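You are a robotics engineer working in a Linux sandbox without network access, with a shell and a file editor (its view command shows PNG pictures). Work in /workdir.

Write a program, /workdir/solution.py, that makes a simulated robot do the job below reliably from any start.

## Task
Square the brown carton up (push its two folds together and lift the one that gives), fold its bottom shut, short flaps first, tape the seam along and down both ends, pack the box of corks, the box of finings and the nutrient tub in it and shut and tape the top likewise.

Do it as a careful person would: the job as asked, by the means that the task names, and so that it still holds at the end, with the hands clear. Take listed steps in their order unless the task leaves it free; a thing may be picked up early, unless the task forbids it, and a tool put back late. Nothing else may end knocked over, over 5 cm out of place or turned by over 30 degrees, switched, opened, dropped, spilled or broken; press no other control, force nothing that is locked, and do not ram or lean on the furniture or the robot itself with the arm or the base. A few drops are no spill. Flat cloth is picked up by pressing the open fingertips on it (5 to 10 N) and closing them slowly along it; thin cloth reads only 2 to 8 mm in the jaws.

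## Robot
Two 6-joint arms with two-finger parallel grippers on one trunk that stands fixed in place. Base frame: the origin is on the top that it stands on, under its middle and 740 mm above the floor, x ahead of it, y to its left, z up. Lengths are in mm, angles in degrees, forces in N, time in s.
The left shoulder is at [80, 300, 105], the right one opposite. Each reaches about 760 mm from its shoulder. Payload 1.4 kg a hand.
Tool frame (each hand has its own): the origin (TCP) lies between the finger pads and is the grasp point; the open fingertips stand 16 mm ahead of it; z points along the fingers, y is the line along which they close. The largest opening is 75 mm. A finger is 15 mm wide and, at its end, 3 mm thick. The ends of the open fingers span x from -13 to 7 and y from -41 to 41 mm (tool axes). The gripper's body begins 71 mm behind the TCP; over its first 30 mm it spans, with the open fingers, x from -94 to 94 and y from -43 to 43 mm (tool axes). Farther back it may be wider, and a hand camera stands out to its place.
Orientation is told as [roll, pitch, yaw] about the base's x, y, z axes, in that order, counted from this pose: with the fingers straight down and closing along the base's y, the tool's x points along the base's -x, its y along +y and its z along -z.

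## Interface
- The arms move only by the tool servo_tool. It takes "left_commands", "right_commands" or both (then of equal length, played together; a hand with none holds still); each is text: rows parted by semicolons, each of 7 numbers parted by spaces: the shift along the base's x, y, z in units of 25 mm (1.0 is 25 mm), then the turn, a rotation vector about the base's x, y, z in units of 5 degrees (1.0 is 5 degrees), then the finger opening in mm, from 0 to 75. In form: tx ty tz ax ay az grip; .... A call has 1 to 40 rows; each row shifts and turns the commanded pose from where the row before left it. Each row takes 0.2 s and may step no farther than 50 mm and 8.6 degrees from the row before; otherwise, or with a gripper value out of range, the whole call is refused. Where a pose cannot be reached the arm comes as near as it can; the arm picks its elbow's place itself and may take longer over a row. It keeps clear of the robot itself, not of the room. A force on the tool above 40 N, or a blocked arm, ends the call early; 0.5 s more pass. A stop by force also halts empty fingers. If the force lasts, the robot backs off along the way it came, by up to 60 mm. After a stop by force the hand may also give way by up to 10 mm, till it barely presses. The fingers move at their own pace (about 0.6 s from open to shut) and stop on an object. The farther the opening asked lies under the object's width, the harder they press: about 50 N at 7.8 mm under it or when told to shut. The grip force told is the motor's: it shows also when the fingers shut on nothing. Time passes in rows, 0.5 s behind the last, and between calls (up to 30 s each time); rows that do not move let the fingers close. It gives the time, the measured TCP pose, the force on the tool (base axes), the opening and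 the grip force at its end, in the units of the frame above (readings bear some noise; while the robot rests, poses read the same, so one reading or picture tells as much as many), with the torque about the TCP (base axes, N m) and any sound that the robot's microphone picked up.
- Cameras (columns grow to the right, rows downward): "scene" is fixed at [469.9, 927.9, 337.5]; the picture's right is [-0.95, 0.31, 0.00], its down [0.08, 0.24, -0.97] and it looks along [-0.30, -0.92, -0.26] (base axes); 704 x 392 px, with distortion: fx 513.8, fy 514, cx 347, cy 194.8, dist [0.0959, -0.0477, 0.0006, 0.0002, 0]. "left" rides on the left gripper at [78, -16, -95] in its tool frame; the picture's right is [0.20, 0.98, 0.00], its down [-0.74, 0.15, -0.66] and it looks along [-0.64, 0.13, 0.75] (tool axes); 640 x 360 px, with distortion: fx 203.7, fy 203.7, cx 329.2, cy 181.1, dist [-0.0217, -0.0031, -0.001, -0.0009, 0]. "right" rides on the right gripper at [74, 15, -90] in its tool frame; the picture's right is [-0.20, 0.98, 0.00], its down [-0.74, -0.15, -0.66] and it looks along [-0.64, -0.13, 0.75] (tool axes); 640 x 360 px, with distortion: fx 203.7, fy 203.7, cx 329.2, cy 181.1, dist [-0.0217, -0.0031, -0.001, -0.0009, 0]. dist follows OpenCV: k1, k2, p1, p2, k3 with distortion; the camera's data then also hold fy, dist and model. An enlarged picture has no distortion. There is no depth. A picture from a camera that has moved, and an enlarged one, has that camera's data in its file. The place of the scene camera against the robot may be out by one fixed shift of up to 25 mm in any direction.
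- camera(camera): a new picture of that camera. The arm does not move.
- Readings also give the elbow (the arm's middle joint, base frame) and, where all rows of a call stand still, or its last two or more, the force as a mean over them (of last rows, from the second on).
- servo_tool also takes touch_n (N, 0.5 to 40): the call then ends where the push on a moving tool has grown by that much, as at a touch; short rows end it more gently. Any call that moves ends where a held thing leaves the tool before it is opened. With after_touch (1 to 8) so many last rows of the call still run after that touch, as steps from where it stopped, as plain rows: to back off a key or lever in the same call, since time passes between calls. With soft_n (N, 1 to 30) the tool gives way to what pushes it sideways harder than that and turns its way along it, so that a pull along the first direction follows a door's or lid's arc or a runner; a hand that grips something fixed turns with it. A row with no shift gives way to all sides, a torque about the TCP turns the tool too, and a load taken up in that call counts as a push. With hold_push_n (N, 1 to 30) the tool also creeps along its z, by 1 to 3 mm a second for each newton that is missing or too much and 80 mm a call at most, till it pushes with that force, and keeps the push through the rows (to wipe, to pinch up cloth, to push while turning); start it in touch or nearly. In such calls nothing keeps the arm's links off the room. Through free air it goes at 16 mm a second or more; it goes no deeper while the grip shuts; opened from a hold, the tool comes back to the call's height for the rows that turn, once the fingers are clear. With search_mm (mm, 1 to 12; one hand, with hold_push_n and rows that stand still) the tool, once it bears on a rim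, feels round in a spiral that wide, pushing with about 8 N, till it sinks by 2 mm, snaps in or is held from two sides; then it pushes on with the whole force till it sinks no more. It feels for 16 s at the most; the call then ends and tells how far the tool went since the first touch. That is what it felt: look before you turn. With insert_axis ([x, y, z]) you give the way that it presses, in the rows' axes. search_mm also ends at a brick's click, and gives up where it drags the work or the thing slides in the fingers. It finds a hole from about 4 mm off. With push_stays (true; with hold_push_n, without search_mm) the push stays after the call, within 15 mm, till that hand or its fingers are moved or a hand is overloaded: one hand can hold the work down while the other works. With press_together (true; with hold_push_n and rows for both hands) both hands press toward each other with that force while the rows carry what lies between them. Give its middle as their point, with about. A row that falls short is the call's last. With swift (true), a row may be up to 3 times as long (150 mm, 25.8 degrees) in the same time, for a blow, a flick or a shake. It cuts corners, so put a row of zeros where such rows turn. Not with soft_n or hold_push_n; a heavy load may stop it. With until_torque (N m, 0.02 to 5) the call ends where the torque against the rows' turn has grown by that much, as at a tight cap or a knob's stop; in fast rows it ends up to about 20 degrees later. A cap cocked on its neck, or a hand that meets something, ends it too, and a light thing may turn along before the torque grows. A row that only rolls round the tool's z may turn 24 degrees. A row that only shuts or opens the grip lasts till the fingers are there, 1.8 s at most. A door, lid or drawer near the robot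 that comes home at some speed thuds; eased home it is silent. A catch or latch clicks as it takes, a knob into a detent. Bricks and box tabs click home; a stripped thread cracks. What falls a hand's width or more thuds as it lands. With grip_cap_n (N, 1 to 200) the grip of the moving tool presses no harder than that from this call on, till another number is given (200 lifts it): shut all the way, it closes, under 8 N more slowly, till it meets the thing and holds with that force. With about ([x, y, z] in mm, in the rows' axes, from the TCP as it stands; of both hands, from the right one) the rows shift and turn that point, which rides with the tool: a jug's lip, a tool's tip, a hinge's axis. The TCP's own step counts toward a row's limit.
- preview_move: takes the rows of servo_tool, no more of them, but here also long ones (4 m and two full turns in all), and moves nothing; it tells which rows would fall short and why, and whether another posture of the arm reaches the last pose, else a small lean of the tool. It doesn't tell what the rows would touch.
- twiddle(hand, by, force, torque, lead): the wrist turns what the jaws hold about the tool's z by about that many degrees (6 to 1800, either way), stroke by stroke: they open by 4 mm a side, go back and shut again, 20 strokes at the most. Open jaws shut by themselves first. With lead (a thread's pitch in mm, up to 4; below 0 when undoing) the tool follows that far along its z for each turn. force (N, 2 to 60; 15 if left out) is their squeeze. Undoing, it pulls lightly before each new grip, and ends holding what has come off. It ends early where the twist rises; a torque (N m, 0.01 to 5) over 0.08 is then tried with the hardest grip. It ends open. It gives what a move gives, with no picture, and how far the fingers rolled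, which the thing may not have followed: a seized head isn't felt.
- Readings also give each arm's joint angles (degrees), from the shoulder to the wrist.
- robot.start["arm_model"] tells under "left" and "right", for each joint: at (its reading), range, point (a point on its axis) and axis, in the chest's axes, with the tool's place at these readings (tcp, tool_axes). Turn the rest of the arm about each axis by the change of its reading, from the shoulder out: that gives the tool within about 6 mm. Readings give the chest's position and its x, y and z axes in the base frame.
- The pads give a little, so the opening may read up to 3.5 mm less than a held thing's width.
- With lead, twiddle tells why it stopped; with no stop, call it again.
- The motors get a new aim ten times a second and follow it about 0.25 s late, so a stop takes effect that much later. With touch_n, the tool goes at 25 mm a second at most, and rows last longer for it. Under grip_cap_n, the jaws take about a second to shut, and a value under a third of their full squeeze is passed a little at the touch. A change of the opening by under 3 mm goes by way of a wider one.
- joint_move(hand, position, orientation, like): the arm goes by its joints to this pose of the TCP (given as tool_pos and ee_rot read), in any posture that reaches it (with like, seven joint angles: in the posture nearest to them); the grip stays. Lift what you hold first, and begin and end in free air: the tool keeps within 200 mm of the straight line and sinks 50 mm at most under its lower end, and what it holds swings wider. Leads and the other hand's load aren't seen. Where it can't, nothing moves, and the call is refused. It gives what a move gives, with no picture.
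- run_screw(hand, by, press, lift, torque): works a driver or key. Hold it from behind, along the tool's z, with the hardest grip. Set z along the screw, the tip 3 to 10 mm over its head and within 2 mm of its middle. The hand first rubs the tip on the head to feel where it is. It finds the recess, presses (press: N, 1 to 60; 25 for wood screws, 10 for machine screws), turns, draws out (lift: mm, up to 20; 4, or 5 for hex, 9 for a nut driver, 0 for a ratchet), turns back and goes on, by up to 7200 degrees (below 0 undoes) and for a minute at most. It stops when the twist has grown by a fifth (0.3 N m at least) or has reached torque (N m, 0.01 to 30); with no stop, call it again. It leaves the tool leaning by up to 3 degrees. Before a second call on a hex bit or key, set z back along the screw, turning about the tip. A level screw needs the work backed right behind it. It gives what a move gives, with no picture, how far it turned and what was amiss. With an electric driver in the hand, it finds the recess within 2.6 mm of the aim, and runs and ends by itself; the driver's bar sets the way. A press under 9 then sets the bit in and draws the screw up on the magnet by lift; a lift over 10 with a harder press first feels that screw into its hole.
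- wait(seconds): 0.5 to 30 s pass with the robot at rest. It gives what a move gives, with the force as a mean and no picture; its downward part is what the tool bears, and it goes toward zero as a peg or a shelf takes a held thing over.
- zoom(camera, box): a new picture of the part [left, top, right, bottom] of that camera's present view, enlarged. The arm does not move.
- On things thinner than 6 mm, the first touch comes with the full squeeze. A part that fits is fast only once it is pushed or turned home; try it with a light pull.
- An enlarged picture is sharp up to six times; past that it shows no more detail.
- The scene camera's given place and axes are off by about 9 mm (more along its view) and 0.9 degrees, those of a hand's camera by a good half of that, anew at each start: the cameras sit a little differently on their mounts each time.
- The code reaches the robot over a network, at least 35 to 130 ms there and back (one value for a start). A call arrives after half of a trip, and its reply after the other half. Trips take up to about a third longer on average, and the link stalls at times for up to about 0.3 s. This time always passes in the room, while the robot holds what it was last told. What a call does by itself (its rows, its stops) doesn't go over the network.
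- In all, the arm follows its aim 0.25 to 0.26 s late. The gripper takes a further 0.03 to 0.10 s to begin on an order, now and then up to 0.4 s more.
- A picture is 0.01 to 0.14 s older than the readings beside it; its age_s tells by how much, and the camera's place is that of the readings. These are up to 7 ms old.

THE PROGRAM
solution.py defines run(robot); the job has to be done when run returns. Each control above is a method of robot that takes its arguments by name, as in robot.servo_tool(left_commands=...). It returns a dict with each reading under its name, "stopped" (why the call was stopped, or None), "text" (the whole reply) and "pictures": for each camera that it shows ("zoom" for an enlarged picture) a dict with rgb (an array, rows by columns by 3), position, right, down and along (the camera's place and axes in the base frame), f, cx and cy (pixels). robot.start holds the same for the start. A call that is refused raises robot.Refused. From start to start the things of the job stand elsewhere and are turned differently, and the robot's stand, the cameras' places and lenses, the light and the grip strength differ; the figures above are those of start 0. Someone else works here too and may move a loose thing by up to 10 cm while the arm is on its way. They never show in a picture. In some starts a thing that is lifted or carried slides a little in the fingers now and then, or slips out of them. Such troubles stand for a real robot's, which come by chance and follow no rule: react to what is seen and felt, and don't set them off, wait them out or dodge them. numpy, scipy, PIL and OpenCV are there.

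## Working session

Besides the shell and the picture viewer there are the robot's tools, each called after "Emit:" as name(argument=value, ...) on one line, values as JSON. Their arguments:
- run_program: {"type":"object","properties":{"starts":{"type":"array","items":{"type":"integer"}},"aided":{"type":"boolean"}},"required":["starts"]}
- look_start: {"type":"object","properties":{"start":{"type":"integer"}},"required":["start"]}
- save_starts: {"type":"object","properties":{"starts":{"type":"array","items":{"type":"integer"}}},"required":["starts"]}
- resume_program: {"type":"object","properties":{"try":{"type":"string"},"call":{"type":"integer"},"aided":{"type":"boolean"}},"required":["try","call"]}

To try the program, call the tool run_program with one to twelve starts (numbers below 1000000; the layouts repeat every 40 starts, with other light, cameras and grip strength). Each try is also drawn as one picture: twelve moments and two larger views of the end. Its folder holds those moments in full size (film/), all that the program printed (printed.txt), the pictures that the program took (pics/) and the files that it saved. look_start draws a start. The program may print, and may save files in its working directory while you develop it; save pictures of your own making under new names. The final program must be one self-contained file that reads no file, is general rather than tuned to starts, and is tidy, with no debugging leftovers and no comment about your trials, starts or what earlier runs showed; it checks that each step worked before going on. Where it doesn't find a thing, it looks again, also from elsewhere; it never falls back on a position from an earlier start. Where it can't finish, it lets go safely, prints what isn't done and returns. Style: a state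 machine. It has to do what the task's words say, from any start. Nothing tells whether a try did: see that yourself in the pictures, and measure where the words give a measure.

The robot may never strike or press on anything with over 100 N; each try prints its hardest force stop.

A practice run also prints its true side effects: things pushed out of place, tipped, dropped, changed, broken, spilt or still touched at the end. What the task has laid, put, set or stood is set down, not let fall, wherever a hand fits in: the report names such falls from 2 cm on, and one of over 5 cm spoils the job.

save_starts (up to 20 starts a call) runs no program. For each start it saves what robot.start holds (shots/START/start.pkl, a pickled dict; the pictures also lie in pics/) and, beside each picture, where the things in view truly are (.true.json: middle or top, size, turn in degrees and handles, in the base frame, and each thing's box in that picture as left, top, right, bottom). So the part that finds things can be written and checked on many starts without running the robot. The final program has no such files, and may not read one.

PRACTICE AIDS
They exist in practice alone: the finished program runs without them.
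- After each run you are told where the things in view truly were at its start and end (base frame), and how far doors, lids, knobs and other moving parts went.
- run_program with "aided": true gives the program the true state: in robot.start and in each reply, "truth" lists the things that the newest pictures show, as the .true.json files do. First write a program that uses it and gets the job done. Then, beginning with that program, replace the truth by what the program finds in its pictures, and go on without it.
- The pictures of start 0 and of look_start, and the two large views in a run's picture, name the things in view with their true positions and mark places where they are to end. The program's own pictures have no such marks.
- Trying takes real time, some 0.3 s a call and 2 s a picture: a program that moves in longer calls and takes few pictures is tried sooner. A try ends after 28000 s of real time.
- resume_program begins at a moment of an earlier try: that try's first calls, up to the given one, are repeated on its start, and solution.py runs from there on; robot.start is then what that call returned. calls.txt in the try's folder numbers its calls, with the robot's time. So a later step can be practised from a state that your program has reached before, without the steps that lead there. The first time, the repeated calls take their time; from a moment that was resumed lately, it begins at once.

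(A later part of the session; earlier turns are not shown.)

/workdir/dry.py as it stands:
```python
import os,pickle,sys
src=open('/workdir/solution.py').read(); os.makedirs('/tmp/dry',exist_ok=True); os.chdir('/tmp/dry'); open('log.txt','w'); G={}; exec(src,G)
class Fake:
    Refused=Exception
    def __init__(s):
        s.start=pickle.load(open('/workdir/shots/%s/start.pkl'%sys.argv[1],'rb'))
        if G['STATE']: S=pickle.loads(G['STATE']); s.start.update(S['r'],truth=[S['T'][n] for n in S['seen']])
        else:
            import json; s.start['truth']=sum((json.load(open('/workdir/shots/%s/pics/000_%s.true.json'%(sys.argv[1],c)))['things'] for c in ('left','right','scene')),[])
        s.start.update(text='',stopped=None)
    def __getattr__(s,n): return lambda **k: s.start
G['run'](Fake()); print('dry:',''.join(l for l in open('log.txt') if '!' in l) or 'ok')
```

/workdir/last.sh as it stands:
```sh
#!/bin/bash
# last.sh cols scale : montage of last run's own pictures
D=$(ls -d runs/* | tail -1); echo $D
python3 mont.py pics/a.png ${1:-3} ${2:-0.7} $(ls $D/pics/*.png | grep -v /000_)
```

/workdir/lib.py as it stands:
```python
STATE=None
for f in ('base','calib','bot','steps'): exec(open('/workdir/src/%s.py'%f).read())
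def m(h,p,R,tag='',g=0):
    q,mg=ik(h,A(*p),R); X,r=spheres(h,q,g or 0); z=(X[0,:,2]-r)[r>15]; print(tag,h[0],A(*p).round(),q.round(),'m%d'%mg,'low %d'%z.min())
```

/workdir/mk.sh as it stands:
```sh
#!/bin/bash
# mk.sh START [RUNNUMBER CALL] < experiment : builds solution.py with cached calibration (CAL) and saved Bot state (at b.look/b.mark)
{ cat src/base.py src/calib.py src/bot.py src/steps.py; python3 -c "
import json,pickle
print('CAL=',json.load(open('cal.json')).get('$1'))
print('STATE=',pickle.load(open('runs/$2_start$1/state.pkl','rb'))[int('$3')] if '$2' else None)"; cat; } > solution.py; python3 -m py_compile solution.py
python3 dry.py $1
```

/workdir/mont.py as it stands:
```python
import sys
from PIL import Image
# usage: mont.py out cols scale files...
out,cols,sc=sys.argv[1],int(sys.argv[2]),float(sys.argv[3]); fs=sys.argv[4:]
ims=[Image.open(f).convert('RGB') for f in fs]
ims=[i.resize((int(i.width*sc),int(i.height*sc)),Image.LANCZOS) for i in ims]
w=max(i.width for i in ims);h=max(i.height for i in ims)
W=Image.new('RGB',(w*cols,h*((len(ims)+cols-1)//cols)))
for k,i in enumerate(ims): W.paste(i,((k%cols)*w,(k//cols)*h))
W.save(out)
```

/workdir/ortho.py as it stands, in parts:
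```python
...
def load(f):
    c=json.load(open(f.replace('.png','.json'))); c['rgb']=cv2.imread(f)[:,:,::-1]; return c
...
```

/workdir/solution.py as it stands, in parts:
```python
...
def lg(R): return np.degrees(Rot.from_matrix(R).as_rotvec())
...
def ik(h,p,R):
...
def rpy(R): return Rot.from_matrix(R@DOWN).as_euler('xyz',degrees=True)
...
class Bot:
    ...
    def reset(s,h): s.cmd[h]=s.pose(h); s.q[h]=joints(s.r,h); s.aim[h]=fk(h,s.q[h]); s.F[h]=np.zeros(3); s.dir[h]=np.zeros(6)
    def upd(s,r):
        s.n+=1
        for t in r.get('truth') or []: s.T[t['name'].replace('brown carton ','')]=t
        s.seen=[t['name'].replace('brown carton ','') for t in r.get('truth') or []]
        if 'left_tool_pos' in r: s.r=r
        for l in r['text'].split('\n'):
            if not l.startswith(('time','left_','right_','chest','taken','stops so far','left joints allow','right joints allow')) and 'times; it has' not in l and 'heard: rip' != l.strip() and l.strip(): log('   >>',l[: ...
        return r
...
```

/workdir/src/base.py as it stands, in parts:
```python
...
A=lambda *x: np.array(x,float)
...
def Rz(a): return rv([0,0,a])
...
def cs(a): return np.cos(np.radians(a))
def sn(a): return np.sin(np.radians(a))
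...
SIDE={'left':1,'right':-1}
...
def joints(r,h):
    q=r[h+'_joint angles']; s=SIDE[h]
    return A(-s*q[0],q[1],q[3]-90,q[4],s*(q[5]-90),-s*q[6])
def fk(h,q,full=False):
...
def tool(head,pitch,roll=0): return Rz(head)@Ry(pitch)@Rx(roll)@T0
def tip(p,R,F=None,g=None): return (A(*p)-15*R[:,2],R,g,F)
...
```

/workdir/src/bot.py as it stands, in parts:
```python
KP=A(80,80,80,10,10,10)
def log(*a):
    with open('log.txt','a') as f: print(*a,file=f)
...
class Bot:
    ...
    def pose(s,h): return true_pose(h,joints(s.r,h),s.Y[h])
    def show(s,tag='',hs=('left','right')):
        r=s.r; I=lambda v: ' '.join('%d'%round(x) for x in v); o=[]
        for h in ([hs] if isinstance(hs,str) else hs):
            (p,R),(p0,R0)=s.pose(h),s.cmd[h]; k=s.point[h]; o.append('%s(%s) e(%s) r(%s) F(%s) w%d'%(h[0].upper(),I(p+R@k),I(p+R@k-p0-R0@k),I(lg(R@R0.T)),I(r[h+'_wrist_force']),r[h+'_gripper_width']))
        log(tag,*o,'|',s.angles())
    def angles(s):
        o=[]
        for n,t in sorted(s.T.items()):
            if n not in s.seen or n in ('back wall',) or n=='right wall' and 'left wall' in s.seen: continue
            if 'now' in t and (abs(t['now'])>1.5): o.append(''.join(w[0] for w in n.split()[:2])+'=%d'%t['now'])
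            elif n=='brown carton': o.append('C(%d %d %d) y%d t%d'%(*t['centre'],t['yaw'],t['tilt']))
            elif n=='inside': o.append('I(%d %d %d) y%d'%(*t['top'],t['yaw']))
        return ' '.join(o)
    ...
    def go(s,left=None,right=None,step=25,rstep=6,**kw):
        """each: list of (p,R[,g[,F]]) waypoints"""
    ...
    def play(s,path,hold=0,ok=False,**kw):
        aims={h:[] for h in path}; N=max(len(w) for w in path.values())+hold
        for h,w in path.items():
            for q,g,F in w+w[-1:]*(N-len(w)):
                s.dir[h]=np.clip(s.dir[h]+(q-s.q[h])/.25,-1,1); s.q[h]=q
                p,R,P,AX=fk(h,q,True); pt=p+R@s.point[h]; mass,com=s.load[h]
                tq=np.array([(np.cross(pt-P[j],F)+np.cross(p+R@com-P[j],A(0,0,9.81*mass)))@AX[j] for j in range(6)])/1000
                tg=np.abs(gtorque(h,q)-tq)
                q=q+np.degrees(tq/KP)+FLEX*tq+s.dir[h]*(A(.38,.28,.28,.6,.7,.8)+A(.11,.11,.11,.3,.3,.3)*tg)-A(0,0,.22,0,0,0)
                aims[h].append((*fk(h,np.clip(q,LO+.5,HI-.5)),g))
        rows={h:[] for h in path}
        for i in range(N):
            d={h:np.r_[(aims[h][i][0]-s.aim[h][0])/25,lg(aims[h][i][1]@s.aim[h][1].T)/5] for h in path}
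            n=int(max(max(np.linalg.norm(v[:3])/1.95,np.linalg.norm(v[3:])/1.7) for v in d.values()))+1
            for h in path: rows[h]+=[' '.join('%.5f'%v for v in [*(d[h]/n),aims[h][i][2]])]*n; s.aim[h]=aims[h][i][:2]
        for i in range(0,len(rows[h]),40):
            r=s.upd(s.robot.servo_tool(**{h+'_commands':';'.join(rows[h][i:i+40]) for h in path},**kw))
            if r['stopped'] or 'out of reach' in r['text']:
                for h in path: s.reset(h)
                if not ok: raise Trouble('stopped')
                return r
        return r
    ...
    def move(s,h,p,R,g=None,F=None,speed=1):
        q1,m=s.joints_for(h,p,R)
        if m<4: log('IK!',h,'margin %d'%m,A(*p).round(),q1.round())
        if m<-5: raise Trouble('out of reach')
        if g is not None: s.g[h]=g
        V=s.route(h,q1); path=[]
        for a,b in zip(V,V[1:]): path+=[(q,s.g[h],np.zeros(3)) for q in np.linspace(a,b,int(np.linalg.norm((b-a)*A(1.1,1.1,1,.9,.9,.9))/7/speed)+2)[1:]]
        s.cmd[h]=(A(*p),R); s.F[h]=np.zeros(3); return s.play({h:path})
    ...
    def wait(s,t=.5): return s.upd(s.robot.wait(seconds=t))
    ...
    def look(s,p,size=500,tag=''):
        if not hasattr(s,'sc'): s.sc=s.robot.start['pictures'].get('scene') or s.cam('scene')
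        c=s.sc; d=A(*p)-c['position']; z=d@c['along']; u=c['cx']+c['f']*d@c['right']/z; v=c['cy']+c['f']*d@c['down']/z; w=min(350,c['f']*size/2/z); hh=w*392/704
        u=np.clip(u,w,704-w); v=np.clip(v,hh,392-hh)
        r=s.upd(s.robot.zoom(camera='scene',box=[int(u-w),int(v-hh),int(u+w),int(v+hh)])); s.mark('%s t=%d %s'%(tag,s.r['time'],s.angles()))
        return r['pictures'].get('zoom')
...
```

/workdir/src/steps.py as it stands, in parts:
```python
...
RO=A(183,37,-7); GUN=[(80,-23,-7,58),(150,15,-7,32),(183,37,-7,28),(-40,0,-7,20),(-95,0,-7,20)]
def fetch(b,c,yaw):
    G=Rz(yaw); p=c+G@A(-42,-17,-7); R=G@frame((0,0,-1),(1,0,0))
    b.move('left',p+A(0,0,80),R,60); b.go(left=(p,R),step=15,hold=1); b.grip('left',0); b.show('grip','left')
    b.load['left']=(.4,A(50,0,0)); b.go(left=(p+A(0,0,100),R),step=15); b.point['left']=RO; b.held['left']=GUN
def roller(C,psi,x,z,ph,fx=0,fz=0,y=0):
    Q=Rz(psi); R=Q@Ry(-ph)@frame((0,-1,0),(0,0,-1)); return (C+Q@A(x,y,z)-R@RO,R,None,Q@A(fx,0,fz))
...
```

```bash
cd /workdir; ./mk.sh 11 043 258 <<'E'
def main(b):
    C,psi=A(315,43.5,114.8),11.8; Q=Rz(psi); W=lambda *v: C+Q@A(*v)
    RR=tool(psi+45,33); RL=tool(psi-60,22)
    def arc(a,f,out=0,r=64):
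        y=75-r*sn(a)+4*cs(a)+out; z=r*cs(a)+8*sn(a)
        return dict(left=tip(W(-25,y+3,z),RL,Q@A(0,-cs(a),-sn(a))*f,0),right=tip(W(55,-y-26,z),RR,Q@A(0,cs(a),-sn(a))*f,60))
    AA=(0,10,20,30,40,50,60,75,88)
    b.move('left',*arc(0,0,25)['left'][:3])
    b.go(left=[arc(a,min(1+a*.3,4+.05*a),0,64-a*.15)['left'] for a in AA]+[arc(90,10,0,50)['left']],step=4,hold=1); b.show('left','left'); b.look(C,450)
    R0=b.cmd['right'][1]
    b.go(right=[(None,None),tip(W(-80,-22,25),R0),tip(W(-135,-40,40),R0)],step=12); b.show('off'); b.point['right']=A(0,31,12)
    b.move('right',*arc(0,0,25)['right'][:3]); b.look(C,450)
    b.go(right=[arc(a,min(1+a*.3,4+.03*a))['right'] for a in AA]+[arc(90,9)['right']],step=4,hold=1); b.show('press'); b.look(C,500); b.wait(4)
    b.point['right']=A(0,0,12)
    b.go(right=[tip(W(60,-45,18),RR),tip(W(65,0,22),RR,A(0,0,-2)),tip(W(65,0,8),RR,A(0,0,-4)),tip(W(65,0,8),RR,A(0,0,-12))],step=8,hold=1); b.show('hold')
    b.go(left=[(None,None),tip(W(-25,40,25),RL),tip(W(-25,130,50),RL)],step=12); b.show('alone'); b.look(C,500)
    C=C+A(0,0,3); g=lambda *v: roller(C,psi,*v); b.boxes['carton']=(C-A(0,0,90),A(114,79,90),psi); b.boxes.pop('gun')
    fetch(b,A(333,366,41),-177); b.load['left']=(.37,A(50,0,0))
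    def do(*v):
        b.go(left=[g(*x) for x in v],step=4); p,R=b.pose('left'); log(v[-1],((p+R@RO-C)@Rz(psi)).round(),b.r['left_wrist_force'],[l for l in b.r['text'].split('\n') if 'heard' in l],b.angles())
    b.move('left',*g(-150,40,-20)[:2]); b.go(left=g(-140,-55,-20),step=12,hold=1); b.show('pre','left'); b.look(C,450)
    do((-124,-55,-20),(-119,-55,-20,3),(-119,-55,-20,5),(-119,-55,-20,6),(-119,-45,-20,6),(-119,-30,-20,5),(-119,-20,-20,3.5),(-119,-12,-20,1.5),(-119,-3,-20,1),(-116,3,-20,.7,-.5),(-110,6,-20,.3,-1),(-102,6,-20,0,-2),(-95,6,-20,0,-4),(-85,6,-20,0,-7),(-70,6,-20,0,-8),(-62,6,-15,0,-3))
    b.look(C,450)
    R0=tool(psi+55,25); R1=tool(psi+80,25); b.go(right=[tip(W(65,0,3),R0),tip(W(70,-10,25),R0)],step=8,hold=2); b.show('lift','right')
    b.go(right=[tip(W(50,-55,25),R1),tip(W(30,-58,2),R1),tip(W(30,-58,0),R1,A(0,0,-14))],step=10,hold=2); b.show('side','right')
    do((-40,6,-20,0,-8),(0,6,-20,0,-8),(95,6,-39,0,-8)); b.look(C,450)
    do((106,5,-45,0,-7),(115,4,-48,0,-3),(124,0,-50,0,-1),(129,-14,-50,0,0),(125,-15,-50,-3,0),(123,-15,-50,-6,0),(123,-60,-50,-6,0)); b.look(C,450)
    do((123,-60,-38,-6,0)); b.look(C,450)
    do((125,-60,-38,0,0),(160,-50,-38,0,0),(170,20,-30)); b.look(C,450)
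E
```

```text
dry: NEAR! 3 [10, 18, 21] [array([276.,  76., 128.]), array([372.,  46., 131.])]
NEAR! 3 [0, 18, 21] [array([255., 176., 170.]), array([372.,  46., 131.])]
IK! left margin 1 [374. 385. 134.] [ 13.  24. -17.  86.   1.  11.]
NEAR! -3 [40, 36, 19] [array([267.,  26., 310.]), array([372.,  46., 131.])]
NEAR! -8 [2, 36, 19] [array([267.,  26., 310.]), array([380.,  36., 149.])]
NEAR! 2 [0, 35, 21] [array([267.,  26., 310.]), array([357., -21., 124.])]
NEAR! 7 [20, 35, 18] [array([494.,  74., 289.]), array([357., -21., 124.])]
```

Emit:
resume_program(try="043_start11", call=258, aided=true)

```text
start 11: the program ran to its end; ended at 644 s after 3 calls; force stops 0; side effects: parcel left top is still touched; parcel front top is still touched; picture: runs/045_start11/film.png
truly, at the start (base frame, mm): brown carton middle [348.0, -25.0, 14.0], turned 89.0 degrees; box of corks middle [232.0, -215.0, 37.0], turned -86.0 degrees; brown carton inside top [392.0, -26.0, 91.0], turned 89.0 degrees; box of finings middle [322.0, -229.0, 40.0], turned 103.0 degrees; nutrient tub middle [421.0, -181.0, 44.0], turned -148.0 degrees; red tape gun middle [329.0, 363.0, 41.0], turned -176.0 degrees; brown carton right bottom flap middle [435.0, 159.0, 16.0], turned to -0.0 degrees (shut 90.0, open 0.0); brown carton right wall middle [350.0, 160.0, 16.0], turned to 2.0 degrees (shut 90.0, open 0.0); brown carton back wall middle [350.0, 125.0, 23.0], turned to 178.0 degrees (shut 90.0, open 0.0); brown carton back bottom flap middle [438.0, 124.0, 23.0], turned to 0.0 degrees (shut 90.0, open 0.0); brown carton back top flap middle [261.0, 126.0, 23.0], turned to 0.0 degrees (shut 90.0, open 0.0); brown carton left bottom flap middle [432.0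, -61.0, 20.0], turned to 0.0 degrees (shut 90.0, open 0.0); brown carton left wall middle [347.0, -60.0, 20.0], turned to 2.0 degrees (shut 90.0, open 0.0); packing board middle [329.0, 50.0, 6.0], turned 89.0 degrees; brown carton left top flap middle [262.0, -59.0, 20.0], turned to 0.0 degrees (shut 90.0, open 0.0); brown carton front bottom flap middle [436.0, -26.0, 14.0], turned to 0.0 degrees (shut 90.0, open 0.0)
truly, at the end (base frame, mm): brown carton middle [296.0, 118.0, 64.0], turned 12.0 degrees; box of corks middle [286.0, 85.0, 43.0], turned 10.0 degrees; box of finings middle [308.0, 31.0, 45.0], turned -169.0 degrees; brown carton left top flap middle [240.0, 29.0, 95.0], turned to 114.4 degrees (shut 90.0, open 0.0); brown carton front top flap middle [304.0, 81.0, 121.0], turned to 80.4 degrees (shut 90.0, open 0.0); brown carton left wall middle [206.0, 20.0, 64.0], turned to 87.5 degrees (shut 90.0, open 0.0); brown carton left bottom flap middle [243.0, 30.0, 17.0], turned to 89.7 degrees (shut 90.0, open 0.0); brown carton back top flap middle [334.0, -31.0, 153.0], turned to 0.5 degrees (shut 90.0, open 0.0); brown carton back wall middle [334.0, -31.0, 64.0], turned to 92.5 degrees (shut 90.0, open 0.0); brown carton right top flap middle [388.0, 57.0, 112.0], turned to 88.7 degrees (shut 90.0, open 0.0); brown carton front bottom flap middle [304.0, 80.0, 14.0], turned to 90.0 degrees (shut 90.0, open 0.0); brown carton back bottom flap middle [326.0, 6.0, 14.0], turned to 90.0 degrees (shut 90.0, open 0.0); packing board middle [329.0, 50.0, 6.0], turned 89.0 degrees; brown carton right bottom flap middle [388.0, 57.0, 17.0], turned to 89.7 degrees (shut 90.0, open 0.0); brown carton right wall middle [425.0, 66.0, 64.0], turned to 87.5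 degrees (shut 90.0, open 0.0); red tape gun middle [333.0, 366.0, 41.0], turned -177.0 degrees
truly, parts that move: brown carton right bottom flap turns from 90 (shut) to 0 (open) degrees: -0 at the start, -0 to 89.7 on the way, 89.7 at the end; brown carton right wall turns from 90 (shut) to 0 (open) degrees: 2 at the start, 2 to 87.5 on the way, 87.5 at the end; brown carton back wall turns from 90 (shut) to 0 (open) degrees: 178 at the start, 92.5 to 178 on the way, 92.5 at the end; brown carton back bottom flap turns from 90 (shut) to 0 (open) degrees: 0 at the start, 0 to 90 on the way, 90 at the end; brown carton back top flap turns from 90 (shut) to 0 (open) degrees: 0 at the start, 0 to 0.5 on the way, 0.5 at the end; brown carton left bottom flap turns from 90 (shut) to 0 (open) degrees: 0 at the start, 0 to 89.7 on the way, 89.7 at the end; brown carton left wall turns from 90 (shut) to 0 (open) degrees: 2 at the start, 2 to 87.5 on the way, 87.5 at the end; brown carton left top flap turns from 90 (shut) to 0 (open) degrees: 0 at the start, 0 to 117.4 on the way, 114.4 at the end
```

```bash
cd /workdir && D=$(./last.sh 4 0.55); sed 's/[bflr]b=[0-9]* *//g; s/I([^)]*) y[-0-9]*//' $D/log.txt | cut -c1-200
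```

```text
   >> stopped in row 34 (left hand): the arm was blocked (hand on something outside); the commanded pose is now the measured one
TROUBLE! stopped
 L(285 65 132) e(0 0 0) r(0 0 0) F(-1 1 2) w0 R(226 -9 115) e(-1 2 -4) r(0 1 -2) F(0 0 2) w0 | C(296 118 64) y12 t90 ft=81 lt=115 lw=87 rt=88
== call 261  t=644 C(296 118 64) y12 t90 ft=80 lt=114 lw=87 rt=88
```

View /workdir/pics/a.png

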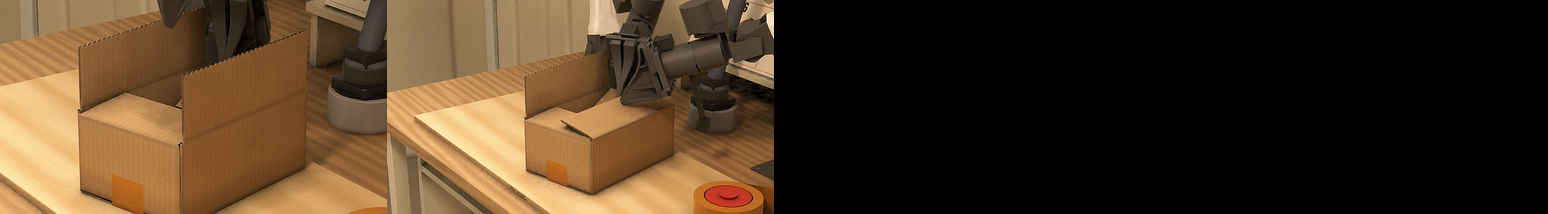

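```bash
cd /workdir && ./mk.sh 11 043 258 <<'E'
def main(b):
    C,psi=A(315,43.5,114.8),11.8; Q=Rz(psi); W=lambda *v: C+Q@A(*v)
    RL=tool(psi-60,22)
    def arc(a,f,out=0,r=64):
        y=75-r*sn(a)+4*cs(a)+out; z=r*cs(a)+8*sn(a)
        return tip(W(-25,y+3,z),RL,Q@A(0,-cs(a),-sn(a))*f,0)
    AA=(0,10,20,30,40,50,60,75,88)
    b.move('left',*arc(0,0,25)[:3])
    b.go(left=[arc(a,min(1+a*.3,4+.02*a),0,64-a*.15) for a in AA],step=4)
    def press(f,hold,tag,n=1):
        t=b.r['time']; f0=-b.F['left'][2]; r=b.go(left=[arc(90,x,0,50) for x in np.linspace(f0,f,n+1)[1:]],hold=hold,ok=True); p,R=fk('left',joints(r,'left'))
        log(tag,f0,f,'hold',hold,'STOP' if r['stopped'] else 'ok',round(np.linalg.norm(b.aim['left'][0]-p)),r['left_wrist_force'],round(r['time']-t,1)); return r['stopped']
    for f in (7,8,9,10,11,12,13,14,16):
        if press(f,1,'small'): break
    for hold in (0,1,3):
        for f in (8,10,12,14):
            press(4,0,'-'); 
            if press(f,hold,'big'): break
    press(4,0,'-'); press(12,0,'slow',12)
    press(4,0,'-'); press(12,1,'slow',12)
E
```

```text
dry: ok
```

Emit:
resume_program(try="043_start11", call=258, aided=true)

```text
start 11: the program ran to its end; ended at 665 s after 16 calls; force stops 0; side effects: parcel left top is still touched; parcel front top is still touched; picture: runs/046_start11/film.png
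truly, at the start (base frame, mm): brown carton middle [348.0, -25.0, 14.0], turned 89.0 degrees; box of corks middle [232.0, -215.0, 37.0], turned -86.0 degrees; brown carton inside top [392.0, -26.0, 91.0], turned 89.0 degrees; box of finings middle [322.0, -229.0, 40.0], turned 103.0 degrees; nutrient tub middle [421.0, -181.0, 44.0], turned -148.0 degrees; red tape gun middle [329.0, 363.0, 41.0], turned -176.0 degrees; brown carton right bottom flap middle [435.0, 159.0, 16.0], turned to -0.0 degrees (shut 90.0, open 0.0); brown carton right wall middle [350.0, 160.0, 16.0], turned to 2.0 degrees (shut 90.0, open 0.0); brown carton back wall middle [350.0, 125.0, 23.0], turned to 178.0 degrees (shut 90.0, open 0.0); brown carton back bottom flap middle [438.0, 124.0, 23.0], turned to 0.0 degrees (shut 90.0, open 0.0); brown carton back top flap middle [261.0, 126.0, 23.0], turned to 0.0 degrees (shut 90.0, open 0.0); brown carton left bottom flap middle [432.0, -61.0, 20.0], turned to 0.0 degrees (shut 90.0, open 0.0); brown carton left wall middle [347.0, -60.0, 20.0], turned to 2.0 degrees (shut 90.0, open 0.0); packing board middle [329.0, 50.0, 6.0], turned 89.0 degrees; brown carton left top flap middle [262.0, -59.0, 20.0], turned to 0.0 degrees (shut 90.0, open 0.0); brown carton front bottom flap middle [436.0, -26.0, 14.0], turned to 0.0 degrees (shut 90.0, open 0.0)
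truly, at the end (base frame, mm): brown carton middle [296.0, 118.0, 64.0], turned 12.0 degrees; box of corks middle [286.0, 85.0, 43.0], turned 10.0 degrees; box of finings middle [308.0, 31.0, 45.0], turned -169.0 degrees; brown carton left top flap middle [243.0, 29.0, 107.0], turned to 95.8 degrees (shut 90.0, open 0.0); brown carton front top flap middle [304.0, 80.0, 118.0], turned to 85.3 degrees (shut 90.0, open 0.0); brown carton left wall middle [206.0, 20.0, 64.0], turned to 87.5 degrees (shut 90.0, open 0.0); brown carton back top flap middle [334.0, -31.0, 153.0], turned to 0.5 degrees (shut 90.0, open 0.0); brown carton right top flap middle [388.0, 57.0, 112.0], turned to 89.2 degrees (shut 90.0, open 0.0); brown carton back wall middle [334.0, -31.0, 64.0], turned to 92.5 degrees (shut 90.0, open 0.0); brown carton front bottom flap middle [304.0, 80.0, 14.0], turned to 90.0 degrees (shut 90.0, open 0.0); brown carton back bottom flap middle [326.0, 6.0, 14.0], turned to 90.0 degrees (shut 90.0, open 0.0); packing board middle [329.0, 50.0, 6.0], turned 89.0 degrees; brown carton right bottom flap middle [388.0, 57.0, 17.0], turned to 89.7 degrees (shut 90.0, open 0.0); brown carton right wall middle [425.0, 66.0, 64.0], turned to 87.5 degrees (shut 90.0, open 0.0); red tape gun middle [333.0, 366.0, 41.0], turned -177.0 degrees; carton leaflet middle [-182.0, 25.0, 233.0], turned 90.0 degrees
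truly, parts that move: brown carton right bottom flap turns from 90 (shut) to 0 (open) degrees: -0 at the start, -0 to 89.7 on the way, 89.7 at the end; brown carton right wall turns from 90 (shut) to 0 (open) degrees: 2 at the start, 2 to 87.5 on the way, 87.5 at the end; brown carton back wall turns from 90 (shut) to 0 (open) degrees: 178 at the start, 92.5 to 178 on the way, 92.5 at the end; brown carton back bottom flap turns from 90 (shut) to 0 (open) degrees: 0 at the start, 0 to 90 on the way, 90 at the end; brown carton back top flap turns from 90 (shut) to 0 (open) degrees: 0 at the start, 0 to 0.5 on the way, 0.5 at the end; brown carton left bottom flap turns from 90 (shut) to 0 (open) degrees: 0 at the start, 0 to 89.7 on the way, 89.7 at the end; brown carton left wall turns from 90 (shut) to 0 (open) degrees: 2 at the start, 2 to 87.5 on the way, 87.5 at the end; brown carton left top flap turns from 90 (shut) to 0 (open) degrees: 0 at the start, 0 to 117.4 on the way, 95.8 at the end
```

```bash
cd /workdir && D=$(ls -d runs/* | tail -1); grep -v '^- ' $D/log.txt | cut -c1-110
```

```text
small 5.756491163629992 7 hold 1 ok 61 [1.1, 0.8, 7.3] 1.0
small 7.0 8 hold 1 ok 70 [1.9, -0.6, 8.0] 1.0
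small 8.0 9 hold 1 ok 77 [1.5, -0.7, 8.5] 1.0
   >> stopped in row 2 (left hand): the arm was blocked (hand on something outside); the commanded pose is now
small 9.0 10 hold 1 STOP 0 [-2.1, 1.3, 1.4] 1.5
   >> stopped in row 2 (left hand): the arm was blocked (hand on something outside); the commanded pose is now
big 4.0 8 hold 0 STOP 0 [-1.7, 1.3, 1.7] 1.5
   >> stopped in row 3 (left hand): the arm was blocked (hand on something outside); the commanded pose is now
big 4.0 8 hold 1 STOP 0 [-1.8, 0.8, 1.7] 1.7
   >> stopped in row 5 (left hand): the arm was blocked (hand on something outside); the commanded pose is now
big 4.0 8 hold 3 STOP 0 [-2.1, 1.1, 1.5] 2.1
   >> stopped in row 12 (left hand): the arm was blocked (hand on something outside); the commanded pose is no
slow 4.0 12 hold 0 STOP 0 [-1.9, 1.3, 1.9] 3.5
   >> stopped in row 13 (left hand): the arm was blocked (hand on something outside); the commanded pose is no
slow 4.0 12 hold 1 STOP 0 [-1.0, 1.1, 2.1] 3.8
```

```bash
cd /workdir && sed -n '/^def main/,$p' runs/019_start11/solution.py | grep -n "left" | cut -c1-220 | head -8; ./mk.sh 11 043 258 <<'E'
def main(b):
    C,psi=A(315,43.5,114.8),11.8; Q=Rz(psi); W=lambda *v: C+Q@A(*v)
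    for g,pt,hd,x,two in ((60,22,-60,-25,0),(0,35,-60,-25,0),(0,22,-60,70,0),(0,22,-60,-25,1),(0,22,-95,40,0)):
        RL=tool(psi+hd,pt)
        def arc(a,f,out=0,r=64):
            y=75-r*sn(a)+4*cs(a)+out; z=r*cs(a)+8*sn(a)
            return tip(W(x,y+3+g/4,z),RL,Q@A(0,-cs(a),-sn(a))*f,g)
        b.go(left=(b.cmd['left'][0]+A(0,30,60),None)); b.go(left=arc(0,0,25))
        p,R=b.aim['left']; p0=pose(b.r,'left')[0]; b.upd(b.robot.joint_move(hand='left',position=list(p),orientation=list(rpy(R)))); log('resync',pose(b.r,'left')[0]-p0)
        b.go(left=[arc(a,min(1+a*.3,4+.02*a),0,64-a*.15) for a in (0,10,20,30,40,50,60,75,88)],step=6)
        for f in (8,9,10,11,12,13,14,16,18):
            r=b.go(left=arc(90,f,0,50),right=(None,None) if two else None,hold=1,ok=True); p,R=fk('left',joints(r,'left'))
            if r['stopped']: b.reset('right'); break
            last=(f,round(np.linalg.norm(b.aim['left'][0]-p)),round(np.linalg.norm(lg(b.aim['left'][1]@R.T)),1),ik('left',*b.aim['left'])[0]-joints(r,'left'),r['left_wrist_force'],r['left_wrist_torque'])
        log((g,pt,hd,x,two),'last ok',*last)
E
```

```text
dry: IK! left margin -10 [362.  94. 288.] [-35.  24. -53.  99.  13. -31.]
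TROUBLE! out of reach
```

Emit:
resume_program(try="043_start11", call=258)

```text
start 11: the program ran to its end; ended at 631 s after 1 calls; force stops 0; side effects: parcel left top is still touched; picture: runs/047_start11/film.png
truly, at the start (base frame, mm): brown carton middle [348.0, -25.0, 14.0], turned 89.0 degrees; box of corks middle [232.0, -215.0, 37.0], turned -86.0 degrees; brown carton inside top [392.0, -26.0, 91.0], turned 89.0 degrees; box of finings middle [322.0, -229.0, 40.0], turned 103.0 degrees; nutrient tub middle [421.0, -181.0, 44.0], turned -148.0 degrees; red tape gun middle [329.0, 363.0, 41.0], turned -176.0 degrees; brown carton right bottom flap middle [435.0, 159.0, 16.0], turned to -0.0 degrees (shut 90.0, open 0.0); brown carton right wall middle [350.0, 160.0, 16.0], turned to 2.0 degrees (shut 90.0, open 0.0); brown carton back wall middle [350.0, 125.0, 23.0], turned to 178.0 degrees (shut 90.0, open 0.0); brown carton back bottom flap middle [438.0, 124.0, 23.0], turned to 0.0 degrees (shut 90.0, open 0.0); brown carton back top flap middle [261.0, 126.0, 23.0], turned to 0.0 degrees (shut 90.0, open 0.0); brown carton left bottom flap middle [432.0, -61.0, 20.0], turned to 0.0 degrees (shut 90.0, open 0.0); brown carton left wall middle [347.0, -60.0, 20.0], turned to 2.0 degrees (shut 90.0, open 0.0); packing board middle [329.0, 50.0, 6.0], turned 89.0 degrees; brown carton left top flap middle [262.0, -59.0, 20.0], turned to 0.0 degrees (shut 90.0, open 0.0); brown carton front bottom flap middle [436.0, -26.0, 14.0], turned to 0.0 degrees (shut 90.0, open 0.0)
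truly, at the end (base frame, mm): brown carton middle [296.0, 118.0, 64.0], turned 12.0 degrees; box of corks middle [285.0, 86.0, 43.0], turned 10.0 degrees; box of finings middle [307.0, 32.0, 45.0], turned -169.0 degrees; brown carton left top flap middle [238.0, 29.0, 94.0], turned to 117.4 degrees (shut 90.0, open 0.0); brown carton left wall middle [205.0, 21.0, 64.0], turned to 87.5 degrees (shut 90.0, open 0.0); brown carton left bottom flap middle [242.0, 30.0, 17.0], turned to 89.7 degrees (shut 90.0, open 0.0); brown carton back wall middle [334.0, -31.0, 64.0], turned to 92.5 degrees (shut 90.0, open 0.0); brown carton back top flap middle [334.0, -30.0, 153.0], turned to 0.5 degrees (shut 90.0, open 0.0); brown carton front top flap middle [296.0, 118.0, 153.0], turned to 0.4 degrees (shut 90.0, open 0.0); brown carton right top flap middle [387.0, 58.0, 113.0], turned to 87.3 degrees (shut 90.0, open 0.0); brown carton back bottom flap middle [326.0, 7.0, 14.0], turned to 90.0 degrees (shut 90.0, open 0.0); brown carton front bottom flap middle [304.0, 81.0, 14.0], turned to 90.0 degrees (shut 90.0, open 0.0); packing board middle [328.0, 50.0, 6.0], turned 89.0 degrees; brown carton right wall middle [424.0, 67.0, 64.0], turned to 87.5 degrees (shut 90.0, open 0.0); brown carton right bottom flap middle [387.0, 58.0, 17.0], turned to 89.7 degrees (shut 90.0, open 0.0); red tape gun middle [333.0, 366.0, 41.0], turned -177.0 degrees
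truly, parts that move: brown carton right bottom flap turns from 90 (shut) to 0 (open) degrees: -0 at the start, -0 to 89.7 on the way, 89.7 at the end; brown carton right wall turns from 90 (shut) to 0 (open) degrees: 2 at the start, 2 to 87.5 on the way, 87.5 at the end; brown carton back wall turns from 90 (shut) to 0 (open) degrees: 178 at the start, 92.5 to 178 on the way, 92.5 at the end; brown carton back bottom flap turns from 90 (shut) to 0 (open) degrees: 0 at the start, 0 to 90 on the way, 90 at the end; brown carton back top flap turns from 90 (shut) to 0 (open) degrees: 0 at the start, 0 to 0.5 on the way, 0.5 at the end; brown carton left bottom flap turns from 90 (shut) to 0 (open) degrees: 0 at the start, 0 to 89.7 on the way, 89.7 at the end; brown carton left wall turns from 90 (shut) to 0 (open) degrees: 2 at the start, 2 to 87.5 on the way, 87.5 at the end; brown carton left top flap turns from 90 (shut) to 0 (open) degrees: 0 at the start, 0 to 117.4 on the way, 117.4 at the end
```

```bash
cd /workdir && D=$(ls -d runs/* | tail -1); grep -v '^- ' $D/log.txt | cut -c1-170
```

```text
IK! left margin -10 [362.  94. 288.] [-35.  24. -53.  99.  13. -31.]
TROUBLE! out of reach
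 L(369 64 223) e(1 1 5) r(0 0 0) F(0 1 -1) w0 R(222 -10 109) e(-5 1 -10) r(-1 2 -1) F(-2 1 13) w0 | 
== call 259  t=631 
```

```bash
cd /workdir && sed -n '/^def main/,$p' solution.py | sed "s/b.go(left=(b.cmd\['left'\]\[0\]+A(0,30,60),None)); b.go(left=arc(0,0,25))/(b.move('left',*arc(0,0,25)[:3]) if g else b.go(left=[(b.cmd['left'][0]+A(0,30,60),None),arc(0,0,25)]))/" > /tmp/m.py; ./mk.sh 11 043 258 < /tmp/m.py
```

```text
dry: ok
```

Emit:
resume_program(try="043_start11", call=258, aided=true)

```text
start 11: the program ran to its end; ended at 701 s after 39 calls; force stops 0; side effects: parcel left top is still touched; parcel front top is still touched; picture: runs/048_start11/film.png
truly, at the start (base frame, mm): brown carton middle [348.0, -25.0, 14.0], turned 89.0 degrees; box of corks middle [232.0, -215.0, 37.0], turned -86.0 degrees; brown carton inside top [392.0, -26.0, 91.0], turned 89.0 degrees; box of finings middle [322.0, -229.0, 40.0], turned 103.0 degrees; nutrient tub middle [421.0, -181.0, 44.0], turned -148.0 degrees; red tape gun middle [329.0, 363.0, 41.0], turned -176.0 degrees; brown carton right bottom flap middle [435.0, 159.0, 16.0], turned to -0.0 degrees (shut 90.0, open 0.0); brown carton right wall middle [350.0, 160.0, 16.0], turned to 2.0 degrees (shut 90.0, open 0.0); brown carton back wall middle [350.0, 125.0, 23.0], turned to 178.0 degrees (shut 90.0, open 0.0); brown carton back bottom flap middle [438.0, 124.0, 23.0], turned to 0.0 degrees (shut 90.0, open 0.0); brown carton back top flap middle [261.0, 126.0, 23.0], turned to 0.0 degrees (shut 90.0, open 0.0); brown carton left bottom flap middle [432.0, -61.0, 20.0], turned to 0.0 degrees (shut 90.0, open 0.0); brown carton left wall middle [347.0, -60.0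, 20.0], turned to 2.0 degrees (shut 90.0, open 0.0); packing board middle [329.0, 50.0, 6.0], turned 89.0 degrees; brown carton left top flap middle [262.0, -59.0, 20.0], turned to 0.0 degrees (shut 90.0, open 0.0); brown carton front bottom flap middle [436.0, -26.0, 14.0], turned to 0.0 degrees (shut 90.0, open 0.0)
truly, at the end (base frame, mm): brown carton middle [296.0, 118.0, 64.0], turned 12.0 degrees; box of corks middle [285.0, 85.0, 43.0], turned 10.0 degrees; box of finings middle [308.0, 32.0, 45.0], turned -169.0 degrees; brown carton left top flap middle [242.0, 29.0, 108.0], turned to 95.3 degrees (shut 90.0, open 0.0); brown carton front top flap middle [304.0, 80.0, 115.0], turned to 90.4 degrees (shut 90.0, open 0.0); brown carton right top flap middle [387.0, 57.0, 110.0], turned to 91.1 degrees (shut 90.0, open 0.0); brown carton left wall middle [205.0, 20.0, 64.0], turned to 87.4 degrees (shut 90.0, open 0.0); brown carton right wall middle [424.0, 66.0, 64.0], turned to 87.4 degrees (shut 90.0, open 0.0); brown carton back top flap middle [334.0, -31.0, 153.0], turned to 0.5 degrees (shut 90.0, open 0.0); brown carton back wall middle [334.0, -31.0, 64.0], turned to 92.6 degrees (shut 90.0, open 0.0); brown carton right bottom flap middle [387.0, 57.0, 17.0], turned to 89.7 degrees (shut 90.0, open 0.0); brown carton front bottom flap middle [304.0, 80.0, 14.0], turned to 90.0 degrees (shut 90.0, open 0.0); packing board middle [328.0, 50.0, 6.0], turned 89.0 degrees; brown carton back bottom flap middle [326.0, 6.0, 14.0], turned to 90.0 degrees (shut 90.0, open 0.0); red tape gun middle [333.0, 366.0, 41.0], turned -177.0 degrees; carton leaflet middle [-182.0, 25.0, 233.0], turned 90.0 degrees
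truly, parts that move: brown carton right bottom flap turns from 90 (shut) to 0 (open) degrees: -0 at the start, -0 to 89.7 on the way, 89.7 at the end; brown carton right wall turns from 90 (shut) to 0 (open) degrees: 2 at the start, 2 to 87.5 on the way, 87.4 at the end; brown carton back wall turns from 90 (shut) to 0 (open) degrees: 178 at the start, 92.5 to 178 on the way, 92.6 at the end; brown carton back bottom flap turns from 90 (shut) to 0 (open) degrees: 0 at the start, 0 to 90 on the way, 90 at the end; brown carton back top flap turns from 90 (shut) to 0 (open) degrees: 0 at the start, 0 to 0.5 on the way, 0.5 at the end; brown carton left bottom flap turns from 90 (shut) to 0 (open) degrees: 0 at the start, 0 to 89.7 on the way, 89.7 at the end; brown carton left wall turns from 90 (shut) to 0 (open) degrees: 2 at the start, 2 to 87.5 on the way, 87.4 at the end; brown carton left top flap turns from 90 (shut) to 0 (open) degrees: 0 at the start, 0 to 117.4 on the way, 95.3 at the end
```

```bash
cd /workdir && D=$(ls -d runs/* | tail -1); grep -v '^- ' $D/log.txt | cut -c1-170
```

```text
resync [ 0.5 -1.7  0. ]
   >> stopped in row 2 (left hand): the arm was blocked (hand on something outside); the commanded pose is now the measured one
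(60, 22, -60, -25, 0) last ok 9 78 15.6 [-0.   2.   3.2 10.3  0.2  0.3] [-0.5, 0.3, 9.1] [-0.08, -0.1, 0.05]
resync [-3.2 -1.4  3.1]
   >> stopped in row 2 (left hand): the arm was blocked (hand on something outside); the commanded pose is now the measured one
(0, 35, -60, -25, 0) last ok 13 90 18.5 [-0.2  2.5  4.1 11.9  0.4 -0.5] [-0.6, -1.0, 11.7] [-0.12, -0.14, 0.0]
resync [ 2.8 -6.4  8.8]
   >> stopped in row 2 (left hand): the arm was blocked (hand on something outside); the commanded pose is now the measured one
(0, 22, -60, 70, 0) last ok 9 79 15.8 [ 0.   2.4  2.9 10.4  1.7 -0.1] [2.1, 0.0, 9.9] [-0.12, -0.09, -0.02]
resync [-3.1  0.3 -1.3]
   >> stopped in row 2 (left hand): the arm was blocked (hand on something outside); the commanded pose is now the measured one
(0, 22, -60, -25, 1) last ok 8 71 13.8 [-0.1  1.7  3.1  8.9  0.6 -0.4] [0.8, -0.8, 8.6] [-0.05, -0.08, 0.02]
resync [-6.2 -5.6 12.6]
(0, 22, -95, 40, 0) last ok 18 93 21.5 [-0.2  3.9  4.5 10.4 10.9  0.3] [1.2, 0.0, 17.2] [-0.26, -0.06, -0.03]
```

```bash
cd /workdir && cat > t.py <<'E'
from lib import *
import glob
for f,ks in (('027',(108,111,113)),('030',(123,127)),('036',(162,)),('043',(255,))):
    H=pickle.load(open('runs/%s_start11/state.pkl'%f,'rb'))
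    for k in ks:
        S=pickle.loads(H[k])
        for h in SIDE:
            p,R=fk(h,joints(S['r'],h)); d=S['aim'][h][0]-p
            if np.linalg.norm(d)>60: print(f,k,h,d,round(np.linalg.norm(d)),S['r'][h+'_wrist_force'],'tool',d@R)
E
python3 t.py
```

```text
027 108 right [-48.4  24.  -73.9] 92 [2.3, -13.1, 11.7] tool [66.7 61.1 14.1]
027 111 right [-63.4  49.5 -87.5] 119 [2.6, -22.9, 17.6] tool [68.5 93.8 25.4]
027 113 right [-40.8   5.2 -53.3] 67 [4.4, -6.6, 7.4] tool [55.5 37.2  8.5]
030 123 left [-32.4  21.6 -70.8] 81 [1.5, 0.9, 8.8] tool [80.4 -6.4 -5.2]
030 123 right [-23.7 -30.8 -71.1] 81 [1.4, 0.5, 9.9] tool [80.9  3.4  2.4]
030 127 left [-35.   20.8 -67.1] 78 [1.0, -2.7, 9.1] tool [77.5 -9.3 -7.5]
030 127 right [ -40.7  -44.7 -104.6] 121 [2.1, -0.3, 17.4] tool [120.3   9.8   4.2]
036 162 right [-19.5 -30.  -76.8] 85 [0.2, 0.0, 15.4] tool [81.5 23.1  2.3]
043 255 right [-21.  -57.8 -71.9] 95 [-1.5, 1.2, 14.4] tool [ 87.8 -34.1  -8.3]
```

```bash
cd /workdir
python3 - <<'E'
s=open('/workdir/src/bot.py').read()
s=s.replace("""                tq=np.array([(np.cross(pt-P[j],F)+""","""                f=np.linalg.norm(F); give=np.linalg.norm(fk(h,q+np.degrees(np.array([np.cross(pt-P[j],F)@AX[j] for j in range(6)])/1000/KP))[0]-p)
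                if give>26+5*f: F=F*26/(give-5*f); s.capped=(h,round(f,1),round(np.linalg.norm(F),1))
                tq=np.array([(np.cross(pt-P[j],F)+""")
s=s.replace("""        aims={h:[] for h in path}; N=""","""        s.capped=None; aims={h:[] for h in path}; N=""").replace("""        rows={h:[] for h in path}
""","""        rows={h:[] for h in path}
        if s.capped: log('CAP!',*s.capped)
""")
open('/workdir/src/bot.py','w').write(s)
E
cat > t.py <<'E'
from lib import *
def t(h,p,R,F,pt=A(0,0,12)):
    q,m=ik(h,p,R); _,_,P,AX=fk(h,q,True); tq=np.array([np.cross(p+R@pt-P[j],F)@AX[j] for j in range(6)])/1000; p1,R1=fk(h,q+np.degrees(tq/KP)); return np.linalg.norm(p1-p)/np.linalg.norm(F)
for z in (120,195):
  for pt in (25,33,42):
    print(z,pt,[(hd,round(t('right',*tip(A(385,55,z),tool(10+hd,pt))[:2],A(0,0,-12)),1),round(t('right',*tip(A(385,55,z),tool(10+hd,pt))[:2],A(-.5,2.5,-12)),1)) for hd in (45,55,65,80)])
E
python3 t.py
```

```text
120 25 [(45, np.float64(9.6), np.float64(8.9)), (55, np.float64(9.1), np.float64(8.4)), (65, np.float64(8.2), np.float64(7.6)), (80, np.float64(6.8), np.float64(6.3))]
120 33 [(45, np.float64(8.8), np.float64(8.1)), (55, np.float64(8.4), np.float64(7.7)), (65, np.float64(7.7), np.float64(7.1)), (80, np.float64(6.6), np.float64(5.9))]
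120 42 [(45, np.float64(7.7), np.float64(6.9)), (55, np.float64(7.4), np.float64(6.7)), (65, np.float64(7.0), np.float64(6.2)), (80, np.float64(6.1), np.float64(5.4))]
195 25 [(45, np.float64(9.4), np.float64(8.8)), (55, np.float64(8.9), np.float64(8.3)), (65, np.float64(8.1), np.float64(7.5)), (80, np.float64(6.7), np.float64(6.2))]
195 33 [(45, np.float64(8.5), np.float64(7.9)), (55, np.float64(8.1), np.float64(7.5)), (65, np.float64(7.4), np.float64(6.9)), (80, np.float64(6.3), np.float64(5.7))]
195 42 [(45, np.float64(7.3), np.float64(6.7)), (55, np.float64(7.0), np.float64(6.4)), (65, np.float64(6.5), np.float64(5.9)), (80, np.float64(5.7), np.float64(5.1))]
```

```bash
cd /workdir && sed -i 's/if give>26+5\*f: F=F\*26/if give>29+5*f: F=F*29/' src/bot.py && sed -n '/^def main/,$p' runs/045_start11/solution.py | python3 -c "
import sys
s=sys.stdin.read()
s=s.replace('b.go(right=[tip(W(60,-45,18),RR),tip(W(65,0,22),RR,A(0,0,-2)),tip(W(65,0,8),RR,A(0,0,-4)),tip(W(65,0,8),RR,A(0,0,-12))]','RS=tool(psi+62,35); b.go(right=[tip(W(60,-45,18),RR),tip(W(64,0,22),RS,A(0,0,-2),75),tip(W(64,0,8),RS,A(0,0,-4)),tip(W(64,0,8),RS,A(0,0,-12))]')
print(s)" > /tmp/m.py; ./mk.sh 11 043 258 < /tmp/m.py
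```

```text
dry: CAP! left 10.0 8.1
CAP! right 9.0 8.4
NEAR! 4 [10, 18, 21] [array([276.,  76., 128.]), array([374.,  45., 131.])]
CAP! right 12.0 9.8
NEAR! 4 [0, 18, 21] [array([255., 176., 170.]), array([374.,  45., 131.])]
IK! left margin 1 [374. 385. 134.] [ 13.  24. -17.  86.   1.  11.]
NEAR! -11 [40, 36, 19] [array([267.,  26., 310.]), array([374.,  45., 131.])]
NEAR! -18 [3, 36, 19] [array([267.,  26., 310.]), array([380.,  36., 149.])]
CAP! right 9.0 8.6
NEAR! -9 [0, 35, 21] [array([267.,  26., 310.]), array([357., -21., 124.])]
NEAR! 5 [18, 35, 18] [array([494.,  74., 289.]), array([357., -21., 124.])]
```

Emit:
resume_program(try="043_start11", call=258, aided=true)

```text
start 11: the program ran to its end; ended at 740 s after 33 calls; force stops 0; side effects: parcel gun is still touched; picture: runs/049_start11/film.png
truly, at the start (base frame, mm): brown carton middle [348.0, -25.0, 14.0], turned 89.0 degrees; box of corks middle [232.0, -215.0, 37.0], turned -86.0 degrees; brown carton inside top [392.0, -26.0, 91.0], turned 89.0 degrees; box of finings middle [322.0, -229.0, 40.0], turned 103.0 degrees; nutrient tub middle [421.0, -181.0, 44.0], turned -148.0 degrees; red tape gun middle [329.0, 363.0, 41.0], turned -176.0 degrees; brown carton right bottom flap middle [435.0, 159.0, 16.0], turned to -0.0 degrees (shut 90.0, open 0.0); brown carton right wall middle [350.0, 160.0, 16.0], turned to 2.0 degrees (shut 90.0, open 0.0); brown carton back wall middle [350.0, 125.0, 23.0], turned to 178.0 degrees (shut 90.0, open 0.0); brown carton back bottom flap middle [438.0, 124.0, 23.0], turned to 0.0 degrees (shut 90.0, open 0.0); brown carton back top flap middle [261.0, 126.0, 23.0], turned to 0.0 degrees (shut 90.0, open 0.0); brown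 carton left bottom flap middle [432.0, -61.0, 20.0], turned to 0.0 degrees (shut 90.0, open 0.0); brown carton left wall middle [347.0, -60.0, 20.0], turned to 2.0 degrees (shut 90.0, open 0.0); packing board middle [329.0, 50.0, 6.0], turned 89.0 degrees; brown carton left top flap middle [262.0, -59.0, 20.0], turned to 0.0 degrees (shut 90.0, open 0.0); brown carton front bottom flap middle [436.0, -26.0, 14.0], turned to 0.0 degrees (shut 90.0, open 0.0)
truly, at the end (base frame, mm): brown carton middle [345.0, 212.0, 65.0], turned 89.0 degrees; box of corks middle [376.0, 195.0, 43.0], turned 86.0 degrees; box of finings middle [433.0, 205.0, 45.0], turned -93.0 degrees; red tape gun middle [504.0, 84.0, 294.0], turned -168.0 degrees; packing board middle [328.0, 50.0, 6.0], turned 89.0 degrees; brown carton left wall middle [420.0, 102.0, 65.0], turned to 87.5 degrees (shut 90.0, open 0.0); brown carton back top flap middle [497.0, 215.0, 153.0], turned to 3.2 degrees (shut 90.0, open 0.0); brown carton left top flap middle [419.0, 140.0, 112.0], turned to 88.5 degrees (shut 90.0, open 0.0); brown carton front bottom flap middle [383.0, 211.0, 14.0], turned to 89.8 degrees (shut 90.0, open 0.0); brown carton front top flap middle [371.0, 211.0, 144.0], turned to 42.2 degrees (shut 90.0, open 0.0); brown carton back wall middle [499.0, 215.0, 64.0], turned to 92.5 degrees (shut 90.0, open 0.0); brown carton back bottom flap middle [461.0, 216.0, 14.0], turned to 89.8 degrees (shut 90.0, open 0.0); brown carton right top flap middle [425.0, 287.0, 113.0], turned to 86.9 degrees (shut 90.0, open 0.0); brown carton right bottom flap middle [425.0, 287.0, 18.0], turned to 89.7 degrees (shut 90.0, open 0.0); brown carton right wall middle [424.0, 325.0, 65.0], turned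 to 87.5 degrees (shut 90.0, open 0.0); crusher frame middle [210.0, -20.0, -315.0], turned 90.0 degrees
truly, parts that move: brown carton right bottom flap turns from 90 (shut) to 0 (open) degrees: -0 at the start, -0 to 89.7 on the way, 89.7 at the end; brown carton right wall turns from 90 (shut) to 0 (open) degrees: 2 at the start, 2 to 87.5 on the way, 87.5 at the end; brown carton back wall turns from 90 (shut) to 0 (open) degrees: 178 at the start, 92.5 to 178 on the way, 92.5 at the end; brown carton back bottom flap turns from 90 (shut) to 0 (open) degrees: 0 at the start, 0 to 90 on the way, 89.8 at the end; brown carton back top flap turns from 90 (shut) to 0 (open) degrees: 0 at the start, 0 to 14 on the way, 3.2 at the end; brown carton left bottom flap turns from 90 (shut) to 0 (open) degrees: 0 at the start, 0 to 89.7 on the way, 89.7 at the end; brown carton left wall turns from 90 (shut) to 0 (open) degrees: 2 at the start, 2 to 87.5 on the way, 87.5 at the end; brown carton left top flap turns from 90 (shut) to 0 (open) degrees: 0 at the start, 0 to 117.4 on the way, 88.5 at the end
```

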